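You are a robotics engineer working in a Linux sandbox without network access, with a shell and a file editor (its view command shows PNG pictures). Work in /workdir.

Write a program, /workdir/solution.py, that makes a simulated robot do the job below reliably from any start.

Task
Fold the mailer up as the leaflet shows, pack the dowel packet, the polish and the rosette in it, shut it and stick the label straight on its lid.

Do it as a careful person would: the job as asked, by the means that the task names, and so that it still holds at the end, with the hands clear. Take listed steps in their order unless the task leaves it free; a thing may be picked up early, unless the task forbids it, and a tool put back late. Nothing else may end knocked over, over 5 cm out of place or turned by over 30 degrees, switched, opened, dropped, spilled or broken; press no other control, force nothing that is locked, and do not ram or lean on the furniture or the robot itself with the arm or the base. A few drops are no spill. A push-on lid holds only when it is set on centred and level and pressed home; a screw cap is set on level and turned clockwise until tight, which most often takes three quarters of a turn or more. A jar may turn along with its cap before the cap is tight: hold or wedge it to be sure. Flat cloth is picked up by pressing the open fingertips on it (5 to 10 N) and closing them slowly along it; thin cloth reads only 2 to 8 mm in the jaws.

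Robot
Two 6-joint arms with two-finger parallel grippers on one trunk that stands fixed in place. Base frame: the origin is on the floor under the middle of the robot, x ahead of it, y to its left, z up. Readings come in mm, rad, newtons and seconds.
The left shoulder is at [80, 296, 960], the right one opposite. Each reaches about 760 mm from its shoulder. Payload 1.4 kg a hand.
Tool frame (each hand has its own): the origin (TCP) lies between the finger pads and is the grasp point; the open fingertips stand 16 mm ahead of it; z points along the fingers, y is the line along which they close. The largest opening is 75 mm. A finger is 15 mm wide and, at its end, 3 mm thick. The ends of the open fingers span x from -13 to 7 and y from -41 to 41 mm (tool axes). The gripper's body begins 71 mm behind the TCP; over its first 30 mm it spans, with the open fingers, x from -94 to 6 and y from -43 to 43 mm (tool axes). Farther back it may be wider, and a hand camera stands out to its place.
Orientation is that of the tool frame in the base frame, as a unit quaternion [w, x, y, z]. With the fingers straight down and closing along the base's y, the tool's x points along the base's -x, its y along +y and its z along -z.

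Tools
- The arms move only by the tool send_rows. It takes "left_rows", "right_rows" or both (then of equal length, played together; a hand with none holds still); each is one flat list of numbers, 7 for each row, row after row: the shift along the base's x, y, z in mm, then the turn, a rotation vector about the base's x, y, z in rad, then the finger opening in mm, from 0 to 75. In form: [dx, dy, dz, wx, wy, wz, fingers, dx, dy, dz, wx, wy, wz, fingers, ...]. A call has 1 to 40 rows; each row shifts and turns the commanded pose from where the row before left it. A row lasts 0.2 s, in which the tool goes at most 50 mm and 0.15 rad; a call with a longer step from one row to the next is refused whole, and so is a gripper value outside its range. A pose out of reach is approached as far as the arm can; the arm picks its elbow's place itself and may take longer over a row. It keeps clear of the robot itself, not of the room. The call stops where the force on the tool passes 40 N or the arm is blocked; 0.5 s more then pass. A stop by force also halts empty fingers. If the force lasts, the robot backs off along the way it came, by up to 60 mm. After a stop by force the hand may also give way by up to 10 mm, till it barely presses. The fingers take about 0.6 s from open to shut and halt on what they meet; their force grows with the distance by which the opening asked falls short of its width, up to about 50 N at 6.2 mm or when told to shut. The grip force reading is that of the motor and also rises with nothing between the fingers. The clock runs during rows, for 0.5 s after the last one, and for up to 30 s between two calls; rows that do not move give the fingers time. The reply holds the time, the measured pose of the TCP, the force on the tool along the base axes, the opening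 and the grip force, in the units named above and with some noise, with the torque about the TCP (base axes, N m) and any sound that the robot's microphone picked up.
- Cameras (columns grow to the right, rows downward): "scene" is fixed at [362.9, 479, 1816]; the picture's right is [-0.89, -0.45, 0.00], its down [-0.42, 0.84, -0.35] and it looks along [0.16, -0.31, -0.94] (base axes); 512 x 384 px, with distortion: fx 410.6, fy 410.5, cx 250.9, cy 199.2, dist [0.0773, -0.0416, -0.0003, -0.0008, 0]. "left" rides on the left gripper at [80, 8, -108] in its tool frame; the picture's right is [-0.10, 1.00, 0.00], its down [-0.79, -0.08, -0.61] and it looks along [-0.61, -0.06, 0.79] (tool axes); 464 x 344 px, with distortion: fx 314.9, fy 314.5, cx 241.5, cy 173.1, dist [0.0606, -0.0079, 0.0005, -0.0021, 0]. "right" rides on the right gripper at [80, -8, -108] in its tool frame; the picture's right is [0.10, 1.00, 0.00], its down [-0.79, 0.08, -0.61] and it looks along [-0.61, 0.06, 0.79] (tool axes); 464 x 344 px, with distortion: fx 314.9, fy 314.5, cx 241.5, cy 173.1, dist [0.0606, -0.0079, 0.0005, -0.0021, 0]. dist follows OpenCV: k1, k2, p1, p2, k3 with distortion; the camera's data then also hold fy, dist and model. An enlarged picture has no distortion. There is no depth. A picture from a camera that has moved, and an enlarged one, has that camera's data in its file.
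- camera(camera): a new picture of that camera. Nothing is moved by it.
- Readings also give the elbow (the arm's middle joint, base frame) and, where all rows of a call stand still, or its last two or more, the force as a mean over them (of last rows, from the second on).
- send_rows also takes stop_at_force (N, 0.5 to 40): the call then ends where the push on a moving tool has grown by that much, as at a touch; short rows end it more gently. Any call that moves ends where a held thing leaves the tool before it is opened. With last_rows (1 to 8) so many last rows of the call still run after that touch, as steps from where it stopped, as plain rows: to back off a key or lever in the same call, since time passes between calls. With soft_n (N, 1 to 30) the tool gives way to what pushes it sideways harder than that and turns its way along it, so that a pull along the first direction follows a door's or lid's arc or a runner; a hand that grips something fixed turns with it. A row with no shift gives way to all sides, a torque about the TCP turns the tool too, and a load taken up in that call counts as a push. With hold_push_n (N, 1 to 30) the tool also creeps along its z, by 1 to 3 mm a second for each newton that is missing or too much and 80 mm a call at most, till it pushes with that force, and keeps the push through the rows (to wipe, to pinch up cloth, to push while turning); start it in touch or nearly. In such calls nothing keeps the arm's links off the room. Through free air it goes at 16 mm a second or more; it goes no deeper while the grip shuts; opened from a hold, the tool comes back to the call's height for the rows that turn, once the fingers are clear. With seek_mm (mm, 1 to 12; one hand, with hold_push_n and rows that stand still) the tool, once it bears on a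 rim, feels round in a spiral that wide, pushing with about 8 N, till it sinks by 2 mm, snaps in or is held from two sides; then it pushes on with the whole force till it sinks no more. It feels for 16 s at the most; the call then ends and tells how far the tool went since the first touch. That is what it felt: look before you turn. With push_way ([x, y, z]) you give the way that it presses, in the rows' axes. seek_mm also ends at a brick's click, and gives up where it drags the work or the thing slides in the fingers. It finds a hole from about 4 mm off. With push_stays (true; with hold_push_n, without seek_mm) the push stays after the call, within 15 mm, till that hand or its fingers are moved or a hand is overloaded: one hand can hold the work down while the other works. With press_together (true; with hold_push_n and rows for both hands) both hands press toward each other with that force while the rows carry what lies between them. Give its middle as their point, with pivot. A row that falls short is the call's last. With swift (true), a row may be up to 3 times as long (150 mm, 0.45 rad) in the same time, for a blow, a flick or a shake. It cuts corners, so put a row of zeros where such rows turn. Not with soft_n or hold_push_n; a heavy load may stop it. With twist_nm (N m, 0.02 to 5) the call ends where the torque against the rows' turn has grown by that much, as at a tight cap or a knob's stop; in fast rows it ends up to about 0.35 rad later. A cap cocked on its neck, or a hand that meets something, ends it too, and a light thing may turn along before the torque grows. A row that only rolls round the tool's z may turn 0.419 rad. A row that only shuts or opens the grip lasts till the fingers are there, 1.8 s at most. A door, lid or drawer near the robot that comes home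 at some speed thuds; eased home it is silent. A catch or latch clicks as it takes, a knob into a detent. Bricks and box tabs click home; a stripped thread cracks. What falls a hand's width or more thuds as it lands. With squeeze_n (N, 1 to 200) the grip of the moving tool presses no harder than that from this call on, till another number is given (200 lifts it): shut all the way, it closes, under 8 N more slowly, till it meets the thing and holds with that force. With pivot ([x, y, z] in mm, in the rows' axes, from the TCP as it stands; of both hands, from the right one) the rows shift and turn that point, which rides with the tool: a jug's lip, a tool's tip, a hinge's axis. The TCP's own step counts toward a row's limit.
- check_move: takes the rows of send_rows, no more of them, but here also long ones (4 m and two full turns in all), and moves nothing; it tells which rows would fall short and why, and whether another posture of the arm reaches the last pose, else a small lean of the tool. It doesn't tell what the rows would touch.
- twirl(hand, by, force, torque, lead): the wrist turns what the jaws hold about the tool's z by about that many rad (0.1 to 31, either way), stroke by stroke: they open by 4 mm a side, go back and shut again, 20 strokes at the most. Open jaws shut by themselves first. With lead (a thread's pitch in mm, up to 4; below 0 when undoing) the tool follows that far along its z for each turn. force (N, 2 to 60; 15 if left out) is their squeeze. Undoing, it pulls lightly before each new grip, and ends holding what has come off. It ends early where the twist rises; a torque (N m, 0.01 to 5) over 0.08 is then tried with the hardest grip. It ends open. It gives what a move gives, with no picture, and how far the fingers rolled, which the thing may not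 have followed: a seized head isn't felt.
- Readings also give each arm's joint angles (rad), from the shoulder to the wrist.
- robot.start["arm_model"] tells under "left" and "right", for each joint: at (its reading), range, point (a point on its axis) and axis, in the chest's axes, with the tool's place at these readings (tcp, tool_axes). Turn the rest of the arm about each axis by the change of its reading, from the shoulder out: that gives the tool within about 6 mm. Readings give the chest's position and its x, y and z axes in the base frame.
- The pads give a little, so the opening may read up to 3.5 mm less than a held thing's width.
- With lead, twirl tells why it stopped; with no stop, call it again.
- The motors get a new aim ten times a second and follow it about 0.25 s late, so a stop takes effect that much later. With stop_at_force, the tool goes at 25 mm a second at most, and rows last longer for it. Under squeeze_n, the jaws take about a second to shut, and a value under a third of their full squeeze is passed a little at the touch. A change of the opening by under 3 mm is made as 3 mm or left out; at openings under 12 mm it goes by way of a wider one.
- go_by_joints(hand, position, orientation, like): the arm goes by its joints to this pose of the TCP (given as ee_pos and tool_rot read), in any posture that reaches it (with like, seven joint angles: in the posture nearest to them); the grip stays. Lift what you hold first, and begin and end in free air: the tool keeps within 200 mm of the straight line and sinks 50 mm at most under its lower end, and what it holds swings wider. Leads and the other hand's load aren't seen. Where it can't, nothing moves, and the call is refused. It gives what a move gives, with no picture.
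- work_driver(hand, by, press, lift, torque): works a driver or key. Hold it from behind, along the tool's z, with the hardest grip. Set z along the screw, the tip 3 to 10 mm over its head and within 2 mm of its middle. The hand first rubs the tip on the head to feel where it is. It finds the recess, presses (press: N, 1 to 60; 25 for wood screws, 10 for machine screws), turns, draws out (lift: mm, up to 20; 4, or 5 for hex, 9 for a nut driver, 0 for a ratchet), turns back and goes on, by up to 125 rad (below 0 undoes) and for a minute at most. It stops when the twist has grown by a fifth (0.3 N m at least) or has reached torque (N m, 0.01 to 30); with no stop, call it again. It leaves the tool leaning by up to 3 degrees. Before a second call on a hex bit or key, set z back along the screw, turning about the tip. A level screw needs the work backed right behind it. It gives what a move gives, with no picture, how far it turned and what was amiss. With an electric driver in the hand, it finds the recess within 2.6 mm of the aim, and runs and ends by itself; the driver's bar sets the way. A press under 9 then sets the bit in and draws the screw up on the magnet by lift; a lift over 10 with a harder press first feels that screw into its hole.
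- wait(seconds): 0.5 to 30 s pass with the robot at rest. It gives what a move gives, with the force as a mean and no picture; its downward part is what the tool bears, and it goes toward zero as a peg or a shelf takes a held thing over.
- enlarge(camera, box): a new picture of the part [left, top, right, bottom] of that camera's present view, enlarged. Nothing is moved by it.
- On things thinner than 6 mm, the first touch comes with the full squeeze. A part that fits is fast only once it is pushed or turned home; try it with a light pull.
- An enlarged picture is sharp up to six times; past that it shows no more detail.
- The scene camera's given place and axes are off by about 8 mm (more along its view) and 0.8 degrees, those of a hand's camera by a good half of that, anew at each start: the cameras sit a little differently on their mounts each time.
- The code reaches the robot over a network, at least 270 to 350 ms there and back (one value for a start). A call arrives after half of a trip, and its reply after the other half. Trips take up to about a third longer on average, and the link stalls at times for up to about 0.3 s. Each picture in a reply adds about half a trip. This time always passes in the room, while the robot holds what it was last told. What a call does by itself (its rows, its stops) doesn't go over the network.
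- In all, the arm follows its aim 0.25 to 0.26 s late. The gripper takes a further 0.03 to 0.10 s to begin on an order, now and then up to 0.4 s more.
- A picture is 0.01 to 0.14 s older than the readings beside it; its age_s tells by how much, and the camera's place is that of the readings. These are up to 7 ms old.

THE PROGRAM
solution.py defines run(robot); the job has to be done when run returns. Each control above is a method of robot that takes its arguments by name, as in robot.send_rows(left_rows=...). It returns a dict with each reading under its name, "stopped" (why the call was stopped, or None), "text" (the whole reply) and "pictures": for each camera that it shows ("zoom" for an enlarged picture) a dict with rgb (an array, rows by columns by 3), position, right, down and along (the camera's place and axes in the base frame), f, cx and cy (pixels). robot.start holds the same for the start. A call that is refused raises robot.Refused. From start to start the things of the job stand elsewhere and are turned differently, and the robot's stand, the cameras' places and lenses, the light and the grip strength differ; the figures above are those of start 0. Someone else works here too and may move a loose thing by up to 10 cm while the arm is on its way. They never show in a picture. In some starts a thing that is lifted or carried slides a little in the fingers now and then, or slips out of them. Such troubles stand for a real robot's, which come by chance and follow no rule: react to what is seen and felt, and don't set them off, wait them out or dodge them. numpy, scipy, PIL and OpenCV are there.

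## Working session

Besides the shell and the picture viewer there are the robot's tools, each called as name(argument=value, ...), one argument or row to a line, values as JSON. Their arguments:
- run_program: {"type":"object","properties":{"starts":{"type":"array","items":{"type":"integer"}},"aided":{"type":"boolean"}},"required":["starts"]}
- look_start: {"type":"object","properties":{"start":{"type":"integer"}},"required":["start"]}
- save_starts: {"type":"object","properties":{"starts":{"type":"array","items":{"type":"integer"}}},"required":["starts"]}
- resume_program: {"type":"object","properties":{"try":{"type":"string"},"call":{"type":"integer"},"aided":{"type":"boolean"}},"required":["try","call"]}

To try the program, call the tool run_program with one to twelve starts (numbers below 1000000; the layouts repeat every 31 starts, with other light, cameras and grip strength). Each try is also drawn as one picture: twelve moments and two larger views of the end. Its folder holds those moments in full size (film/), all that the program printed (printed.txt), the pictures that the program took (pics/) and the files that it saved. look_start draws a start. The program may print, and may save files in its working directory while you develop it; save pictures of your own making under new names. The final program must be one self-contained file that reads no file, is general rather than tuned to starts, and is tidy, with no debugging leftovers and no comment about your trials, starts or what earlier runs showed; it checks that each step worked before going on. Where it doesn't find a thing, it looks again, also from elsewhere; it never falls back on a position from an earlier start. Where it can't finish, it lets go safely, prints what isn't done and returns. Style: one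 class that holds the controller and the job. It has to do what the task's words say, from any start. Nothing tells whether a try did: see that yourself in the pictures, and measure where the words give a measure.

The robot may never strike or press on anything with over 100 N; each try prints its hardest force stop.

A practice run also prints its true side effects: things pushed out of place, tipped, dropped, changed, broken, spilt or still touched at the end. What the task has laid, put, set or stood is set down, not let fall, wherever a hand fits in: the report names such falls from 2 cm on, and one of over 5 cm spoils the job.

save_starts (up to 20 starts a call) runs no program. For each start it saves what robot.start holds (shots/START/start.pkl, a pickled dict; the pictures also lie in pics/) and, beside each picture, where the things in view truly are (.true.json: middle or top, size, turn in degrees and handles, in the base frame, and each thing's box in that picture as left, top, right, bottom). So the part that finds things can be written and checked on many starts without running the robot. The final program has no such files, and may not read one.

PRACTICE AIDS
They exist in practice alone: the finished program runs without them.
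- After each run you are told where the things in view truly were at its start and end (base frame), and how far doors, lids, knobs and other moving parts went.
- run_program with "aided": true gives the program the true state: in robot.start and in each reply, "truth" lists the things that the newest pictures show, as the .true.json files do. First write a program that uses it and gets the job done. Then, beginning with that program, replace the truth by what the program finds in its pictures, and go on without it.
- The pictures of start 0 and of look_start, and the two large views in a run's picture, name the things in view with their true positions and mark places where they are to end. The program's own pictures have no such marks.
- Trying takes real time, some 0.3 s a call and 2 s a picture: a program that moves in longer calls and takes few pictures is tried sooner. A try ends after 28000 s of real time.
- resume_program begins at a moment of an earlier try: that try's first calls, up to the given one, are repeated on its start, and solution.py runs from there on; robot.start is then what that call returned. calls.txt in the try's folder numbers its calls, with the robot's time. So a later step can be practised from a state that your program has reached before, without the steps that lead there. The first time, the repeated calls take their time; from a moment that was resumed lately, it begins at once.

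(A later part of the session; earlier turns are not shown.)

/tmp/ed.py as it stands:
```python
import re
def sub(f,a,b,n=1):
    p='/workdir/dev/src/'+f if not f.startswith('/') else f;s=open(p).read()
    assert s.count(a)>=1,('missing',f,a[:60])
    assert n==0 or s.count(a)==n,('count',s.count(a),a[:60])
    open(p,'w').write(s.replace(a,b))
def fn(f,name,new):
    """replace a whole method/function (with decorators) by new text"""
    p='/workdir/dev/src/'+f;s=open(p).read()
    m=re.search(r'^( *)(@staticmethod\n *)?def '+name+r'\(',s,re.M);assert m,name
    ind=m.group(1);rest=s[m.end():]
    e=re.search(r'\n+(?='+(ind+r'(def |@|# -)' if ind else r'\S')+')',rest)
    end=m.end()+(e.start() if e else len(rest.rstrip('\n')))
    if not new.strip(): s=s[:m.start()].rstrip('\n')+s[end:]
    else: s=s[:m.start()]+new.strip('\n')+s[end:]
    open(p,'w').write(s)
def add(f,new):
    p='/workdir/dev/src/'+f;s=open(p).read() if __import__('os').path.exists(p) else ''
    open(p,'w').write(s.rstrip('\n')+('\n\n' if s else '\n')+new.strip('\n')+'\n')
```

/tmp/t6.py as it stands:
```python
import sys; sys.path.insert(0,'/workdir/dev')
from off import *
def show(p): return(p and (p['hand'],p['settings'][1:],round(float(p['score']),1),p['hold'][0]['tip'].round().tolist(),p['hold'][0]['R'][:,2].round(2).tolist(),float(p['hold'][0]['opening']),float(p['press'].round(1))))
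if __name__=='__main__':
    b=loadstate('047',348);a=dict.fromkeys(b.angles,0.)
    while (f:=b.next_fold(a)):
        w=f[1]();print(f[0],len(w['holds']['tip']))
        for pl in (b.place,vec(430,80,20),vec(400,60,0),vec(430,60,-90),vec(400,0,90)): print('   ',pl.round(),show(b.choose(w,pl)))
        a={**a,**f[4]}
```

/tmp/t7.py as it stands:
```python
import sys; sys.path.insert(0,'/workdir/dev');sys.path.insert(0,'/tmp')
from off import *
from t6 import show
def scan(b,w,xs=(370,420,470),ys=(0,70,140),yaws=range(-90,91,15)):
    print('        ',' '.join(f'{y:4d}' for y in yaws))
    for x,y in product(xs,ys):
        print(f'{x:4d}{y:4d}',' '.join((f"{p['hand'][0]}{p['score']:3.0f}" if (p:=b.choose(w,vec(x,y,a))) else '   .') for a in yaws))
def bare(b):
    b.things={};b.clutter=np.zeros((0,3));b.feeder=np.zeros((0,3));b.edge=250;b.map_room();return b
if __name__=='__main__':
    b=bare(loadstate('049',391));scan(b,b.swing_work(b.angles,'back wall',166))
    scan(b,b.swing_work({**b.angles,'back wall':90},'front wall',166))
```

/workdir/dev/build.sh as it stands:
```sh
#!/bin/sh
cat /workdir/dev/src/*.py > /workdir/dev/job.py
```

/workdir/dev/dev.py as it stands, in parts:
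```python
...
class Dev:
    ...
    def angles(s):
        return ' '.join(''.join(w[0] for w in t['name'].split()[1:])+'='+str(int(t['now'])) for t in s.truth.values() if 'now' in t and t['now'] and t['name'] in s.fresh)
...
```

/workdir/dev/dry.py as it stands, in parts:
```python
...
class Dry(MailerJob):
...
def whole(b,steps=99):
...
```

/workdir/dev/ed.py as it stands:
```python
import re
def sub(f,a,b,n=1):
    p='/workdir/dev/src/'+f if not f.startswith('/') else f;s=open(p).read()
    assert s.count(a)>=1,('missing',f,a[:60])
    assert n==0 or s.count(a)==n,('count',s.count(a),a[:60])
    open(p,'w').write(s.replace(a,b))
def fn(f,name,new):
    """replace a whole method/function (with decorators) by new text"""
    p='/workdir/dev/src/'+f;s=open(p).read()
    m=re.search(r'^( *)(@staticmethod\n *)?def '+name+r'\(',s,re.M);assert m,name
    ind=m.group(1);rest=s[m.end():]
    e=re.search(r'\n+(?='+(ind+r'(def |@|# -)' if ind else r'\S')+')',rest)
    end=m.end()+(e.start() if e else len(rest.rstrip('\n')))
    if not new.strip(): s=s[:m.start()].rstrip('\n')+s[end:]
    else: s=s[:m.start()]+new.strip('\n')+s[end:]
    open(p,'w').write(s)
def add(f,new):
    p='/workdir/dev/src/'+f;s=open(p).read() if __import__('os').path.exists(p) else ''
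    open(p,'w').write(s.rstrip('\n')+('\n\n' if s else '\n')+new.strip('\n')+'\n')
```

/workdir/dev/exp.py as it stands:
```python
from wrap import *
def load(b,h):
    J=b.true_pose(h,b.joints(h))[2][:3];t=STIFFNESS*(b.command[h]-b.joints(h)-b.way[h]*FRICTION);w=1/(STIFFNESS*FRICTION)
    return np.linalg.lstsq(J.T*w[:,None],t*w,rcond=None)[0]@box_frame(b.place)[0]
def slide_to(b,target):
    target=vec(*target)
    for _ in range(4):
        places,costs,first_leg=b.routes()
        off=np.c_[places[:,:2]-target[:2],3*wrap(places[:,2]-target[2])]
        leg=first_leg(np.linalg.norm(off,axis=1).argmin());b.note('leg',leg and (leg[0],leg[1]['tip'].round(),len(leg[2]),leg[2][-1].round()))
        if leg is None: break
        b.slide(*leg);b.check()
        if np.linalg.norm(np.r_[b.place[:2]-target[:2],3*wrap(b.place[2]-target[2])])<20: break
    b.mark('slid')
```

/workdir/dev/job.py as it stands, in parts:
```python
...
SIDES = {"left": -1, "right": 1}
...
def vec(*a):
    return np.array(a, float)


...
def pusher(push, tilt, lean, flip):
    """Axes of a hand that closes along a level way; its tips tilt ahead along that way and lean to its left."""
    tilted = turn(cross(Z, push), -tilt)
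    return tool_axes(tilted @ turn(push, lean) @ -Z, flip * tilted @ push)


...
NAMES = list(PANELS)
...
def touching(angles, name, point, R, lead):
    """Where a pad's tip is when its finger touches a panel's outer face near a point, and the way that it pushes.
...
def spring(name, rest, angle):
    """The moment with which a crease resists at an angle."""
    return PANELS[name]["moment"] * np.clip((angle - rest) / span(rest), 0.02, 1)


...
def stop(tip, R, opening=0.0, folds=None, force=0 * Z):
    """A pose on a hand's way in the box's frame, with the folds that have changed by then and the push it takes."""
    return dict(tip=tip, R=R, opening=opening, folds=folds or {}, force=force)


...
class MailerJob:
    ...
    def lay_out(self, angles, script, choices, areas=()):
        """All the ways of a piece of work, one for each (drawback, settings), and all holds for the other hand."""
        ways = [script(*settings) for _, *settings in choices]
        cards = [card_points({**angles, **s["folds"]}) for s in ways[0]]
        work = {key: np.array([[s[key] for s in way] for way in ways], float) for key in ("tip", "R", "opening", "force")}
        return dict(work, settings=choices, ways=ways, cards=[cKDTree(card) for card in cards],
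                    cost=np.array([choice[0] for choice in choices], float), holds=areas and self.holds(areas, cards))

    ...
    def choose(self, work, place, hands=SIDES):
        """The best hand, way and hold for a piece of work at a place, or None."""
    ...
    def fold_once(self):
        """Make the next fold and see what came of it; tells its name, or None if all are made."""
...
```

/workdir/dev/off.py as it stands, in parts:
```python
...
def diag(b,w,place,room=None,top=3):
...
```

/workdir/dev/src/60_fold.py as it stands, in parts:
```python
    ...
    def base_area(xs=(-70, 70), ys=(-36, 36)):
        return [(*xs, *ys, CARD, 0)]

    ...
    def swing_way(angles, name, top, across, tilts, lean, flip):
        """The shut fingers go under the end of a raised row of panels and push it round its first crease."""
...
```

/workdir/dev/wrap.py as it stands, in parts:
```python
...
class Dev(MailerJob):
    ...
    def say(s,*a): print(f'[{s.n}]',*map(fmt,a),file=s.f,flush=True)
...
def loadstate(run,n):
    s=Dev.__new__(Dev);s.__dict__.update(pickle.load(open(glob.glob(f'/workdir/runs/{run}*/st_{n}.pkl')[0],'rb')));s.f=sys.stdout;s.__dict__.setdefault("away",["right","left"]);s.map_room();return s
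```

```bash
cd /workdir/dev && cat > /tmp/e1.py <<'E'
from ed import *
fn('60_fold.py','roll_work','''
    def roll_work(self, angles, side):
        """The fingers raise a side wall, push its inner part over and down, and pinch the double wall together."""
        s, (outer, top, inner) = SIDES[side], (f"{side} {part}" for part in ("outer wall", "wall top", "inner wall"))
        push = -s * X

        def script(across, tilt, lean, flip):
            way = self.swing_way(angles, outer, 88, across, (tilt, -20), lean / 2, flip)
            point, rolled = vec(s * 189, way[-1]["tip"][1], 0), angles[top] + angles[inner]
            for angle in np.linspace(min(rolled, 100), 125, 6):
                folds = {outer: 90, top: min(angle, 90), inner: max(angle - 90, 0)}
                R = pusher(push, 12, lean, flip)
                pad, normal = touching({**angles, **folds}, inner, point, R, flip)
                opening = np.interp(angle, (0, 90, 125), (40, 56, 44))
                way.append(stop(pad - flip * opening / 2 * R[:, 1], R, opening, folds,
                                normal * spring(top, rolled / 2, max(angle, rolled + 5)) / 38))
            for angle, opening, x, z in ((60, 30, 81, 22), (90, 14, 89, 20)):
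                way.append(stop(vec(s * x, point[1], z), pusher(push, 0, lean, flip), opening, {**folds, inner: angle}))
            return way

        choices = [(lean / 15 + (45 - tilt) / 5 + abs(y) / 12, s * y, tilt, -s * lean, flip) for y, tilt, lean, flip in
                   product((-12, 0, 12), (45, 35), (15, 25, 35, 45), (1, -1))]
        return self.lay_out(angles, script, choices, self.base_area((-10 * s, -70 * s)))
''')
E
PYTHONPATH=. python3 /tmp/e1.py; sh build.sh; cat > /tmp/t8.py <<'E'
import sys; sys.path.insert(0,'/workdir/dev');sys.path.insert(0,'/tmp')
from t7 import *
b=loadstate('050',486)
a={**b.angles,'lid':13,'back wall':88,**{n:92 for n in NAMES if 'ear' in n},'left outer wall':12,'right outer wall':12}
P=[vec(x,y,t) for x in (360,400,440) for y in (50,80) for t in (-97,-90,-83)]
for side in SIDES:
    w=b.roll_work(a,side);print(' '.join((f"{p['hand'][0]}{p['score']:3.0f}" if (p:=b.choose(w,pl)) else '   .') for pl in P))
    print(show(b.choose(w,vec(400,60,-95))));diag(b,w,vec(400,60,-95),top=2)
E
time python3 /tmp/t8.py
```

```text
l -0 l -0 l -8 l -0 l -0 l -8 l -0 l -0 l -0 l -0 l -0 l -0 l -1 l -0 l -0 l -2 l -0 l -0
('left', (0, 45, 45, -1), -0.3, [39.0, 3.0, 7.0], [-0.54, 0.29, -0.79], 0.0, 10.0)
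left 23 (3.0, 0, 45, 45, -1) gap 12.5 stop 16 ball 7 [-4.0, 5.0, -38.0, 1.0, 10.0] at [-101.  -24.   52.] slack 0.53 stop 15 joint 2
left 39 (4.0, -12, 45, 45, -1) gap 12.3 stop 16 ball 7 [-4.0, 5.0, -38.0, 1.0, 10.0] at [-101.  -36.   52.] slack 0.48 stop 15 joint 2
  holds for right 14 of 16
right 12 (5.333333333333334, 12, 35, 35, 1) gap -5.1 stop 16 ball 39 [84.0, 0.0, -127.0, 0.0, 26.0] at [-81.   8. 174.] slack -0.3 stop 0 joint 3
right 15 (6.0, 12, 35, 45, -1) gap -5.3 stop 9 ball 31 [-78.0, -14.0, -101.0, 0.0, 17.0] at [-57.  25. 211.] slack -0.3 stop 0 joint 3
  holds for left 10 of 16
r-12 r -4 r -6 r-12 r -4 r -5 r -4    .    . r -4 r -9 r-11    .    . r -9 r -9 r-12 r -6
('right', (12, 45, -45, 1), -4.4, [-38.0, 0.0, 6.0], [0.43, 0.3, -0.85], 0.0, 10.0)
left 12 (5.333333333333334, -12, 35, -35, 1) gap -10.0 stop 13 ball 33 [-78.0, 40.0, -101.0, 0.0, 17.0] at [ 67.  18. 198.] slack -0.3 stop 0 joint 3
left 13 (5.333333333333334, -12, 35, -35, -1) gap -5.1 stop 16 ball 39 [84.0, 0.0, -127.0, 0.0, 26.0] at [ 81.   8. 174.] slack -0.3 stop 0 joint 3
  holds for right 9 of 18
right 38 (4.0, 12, 45, -45, 1) gap 12.4 stop 16 ball 6 [-4.0, -5.0, -38.0, -1.0, 10.0] at [101. -36.  52.] slack 0.45 stop 0 joint 2
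right 36 (3.3333333333333335, 12, 45, -35, 1) gap 12.2 stop 9 ball 33 [-78.0, 40.0, -101.0, 0.0, 17.0] at [ 79.  32. 223.] slack 0.54 stop 3 joint 2
  holds for left 16 of 18
real	0m6.028s
user	0m5.924s
sys	0m0.139s
```

```bash
cd /workdir && cat > solution.py <<'E'
import sys; sys.path.insert(0,'/workdir/dev')
from exp import *
def run(robot):
    b=Dev(robot,('050',486));b.watching=0;b.trust=1
    b.angles.update({'left back ear':-13,'right back ear':-13,'lid':13,'back wall':88})
    try:
        slide_to(b,(385,65,-96))
        for _ in range(5): b.fold_once()
    except Exception: b.say(traceback.format_exc())
E
cd dev; python3 - <<'E'
from dry import *
from exp import slide_to
b=loadstate('050',486);b.angles.update({'left back ear':-13,'right back ear':-13,'lid':13,'back wall':88});b=Dry(b,quiet=False);slide_to(b,(385,65,-96));whole(b,5)
E
```

```text
    leg ('left', array([-30., -52.,  36.]), 17, array([381.,  59., -97.]))
    fold turn in the left back ear -2.6
    plan left (3.833333333333333, 30, (15, 35), 90) -2.6 [177.0, -7.4, 3.1] [-0.0, -0.0, -1.0] [-0.4, 0.9, 0.0] 62.0 22.0
  titlbe:l -3    fold turn in the left front ear 6.9
    plan left (0.3333333333333333, 55, (0, 0), 180) 6.9 [121.9, -5.7, 6.7] [-0.5, -0.3, -0.8] [-0.5, 0.9, 0.0] 62.0 19.7
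  titlfe:l 7    fold turn in the right back ear -4.1
    plan right (1.5333333333333332, 42, (0, 30), 315) -4.1 [-113.2, -12.4, 6.7] [0.5, -0.1, -0.8] [-0.2, -1.0, 0.0] 36.0 20.0
  titrbe:r -4    fold turn in the right front ear 7.4
    plan right (1.3333333333333333, 55, (0, 0), 135) 7.4 [-46.1, 4.6, 4.7] [0.2, 0.3, -0.9] [0.1, 0.9, 0.3] 0.0 10.0
 FAIL the left arm finds no free way Traceback (most recent call last):
  File "/workdir/dev/dry.py", line 33, in whole
    legs=b.legs;name=b.fold_once()
                     ~~~~~~~~~~~^^
  File "/workdir/dev/job.py", line 1683, in fold_once
    self.carry_out(plan, action)
    ~~~~~~~~~~~~~~^^^^^^^^^^^^^^
  File "/workdir/dev/dry.py", line 28, in carry_out
    s.lines.append(f"{plan['hand'][0]} {plan['score']:.0f}");super().carry_out(plan,action)
                                                             ~~~~~~~~~~~~~~~~~^^^^^^^^^^^^^
  File "/workdir/dev/job.py", line 1566, in carry_out
    self.hold_down(OTHER[hand], hold, plan["press"])
    ~~~~~~~~~~~~~~^^^^^^^^^^^^^^^^^^^^^^^^^^^^^^^^^^
  File "/workdir/dev/job.py", line 1502, in hold_down
    self.go(hand, *self.at(**hold[1])[:3])
    ~~~~~~~^^^^^^^^^^^^^^^^^^^^^^^^^^^^^^^
  File "/workdir/dev/job.py", line 702, in go
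    self.travel(hand, self.inverse(hand, tip, R), opening, load)
    ~~~~~~~~~~~^^^^^^^^^^^^^^^^^^^^^^^^^^^^^^^^^^^^^^^^^^^^^^^^^
  File "/workdir/dev/job.py", line 693, in travel
    raise Failure(f"the {hand} arm finds no free way")
job.Failure: the left arm finds no free way
  | 302s cpu 13
```

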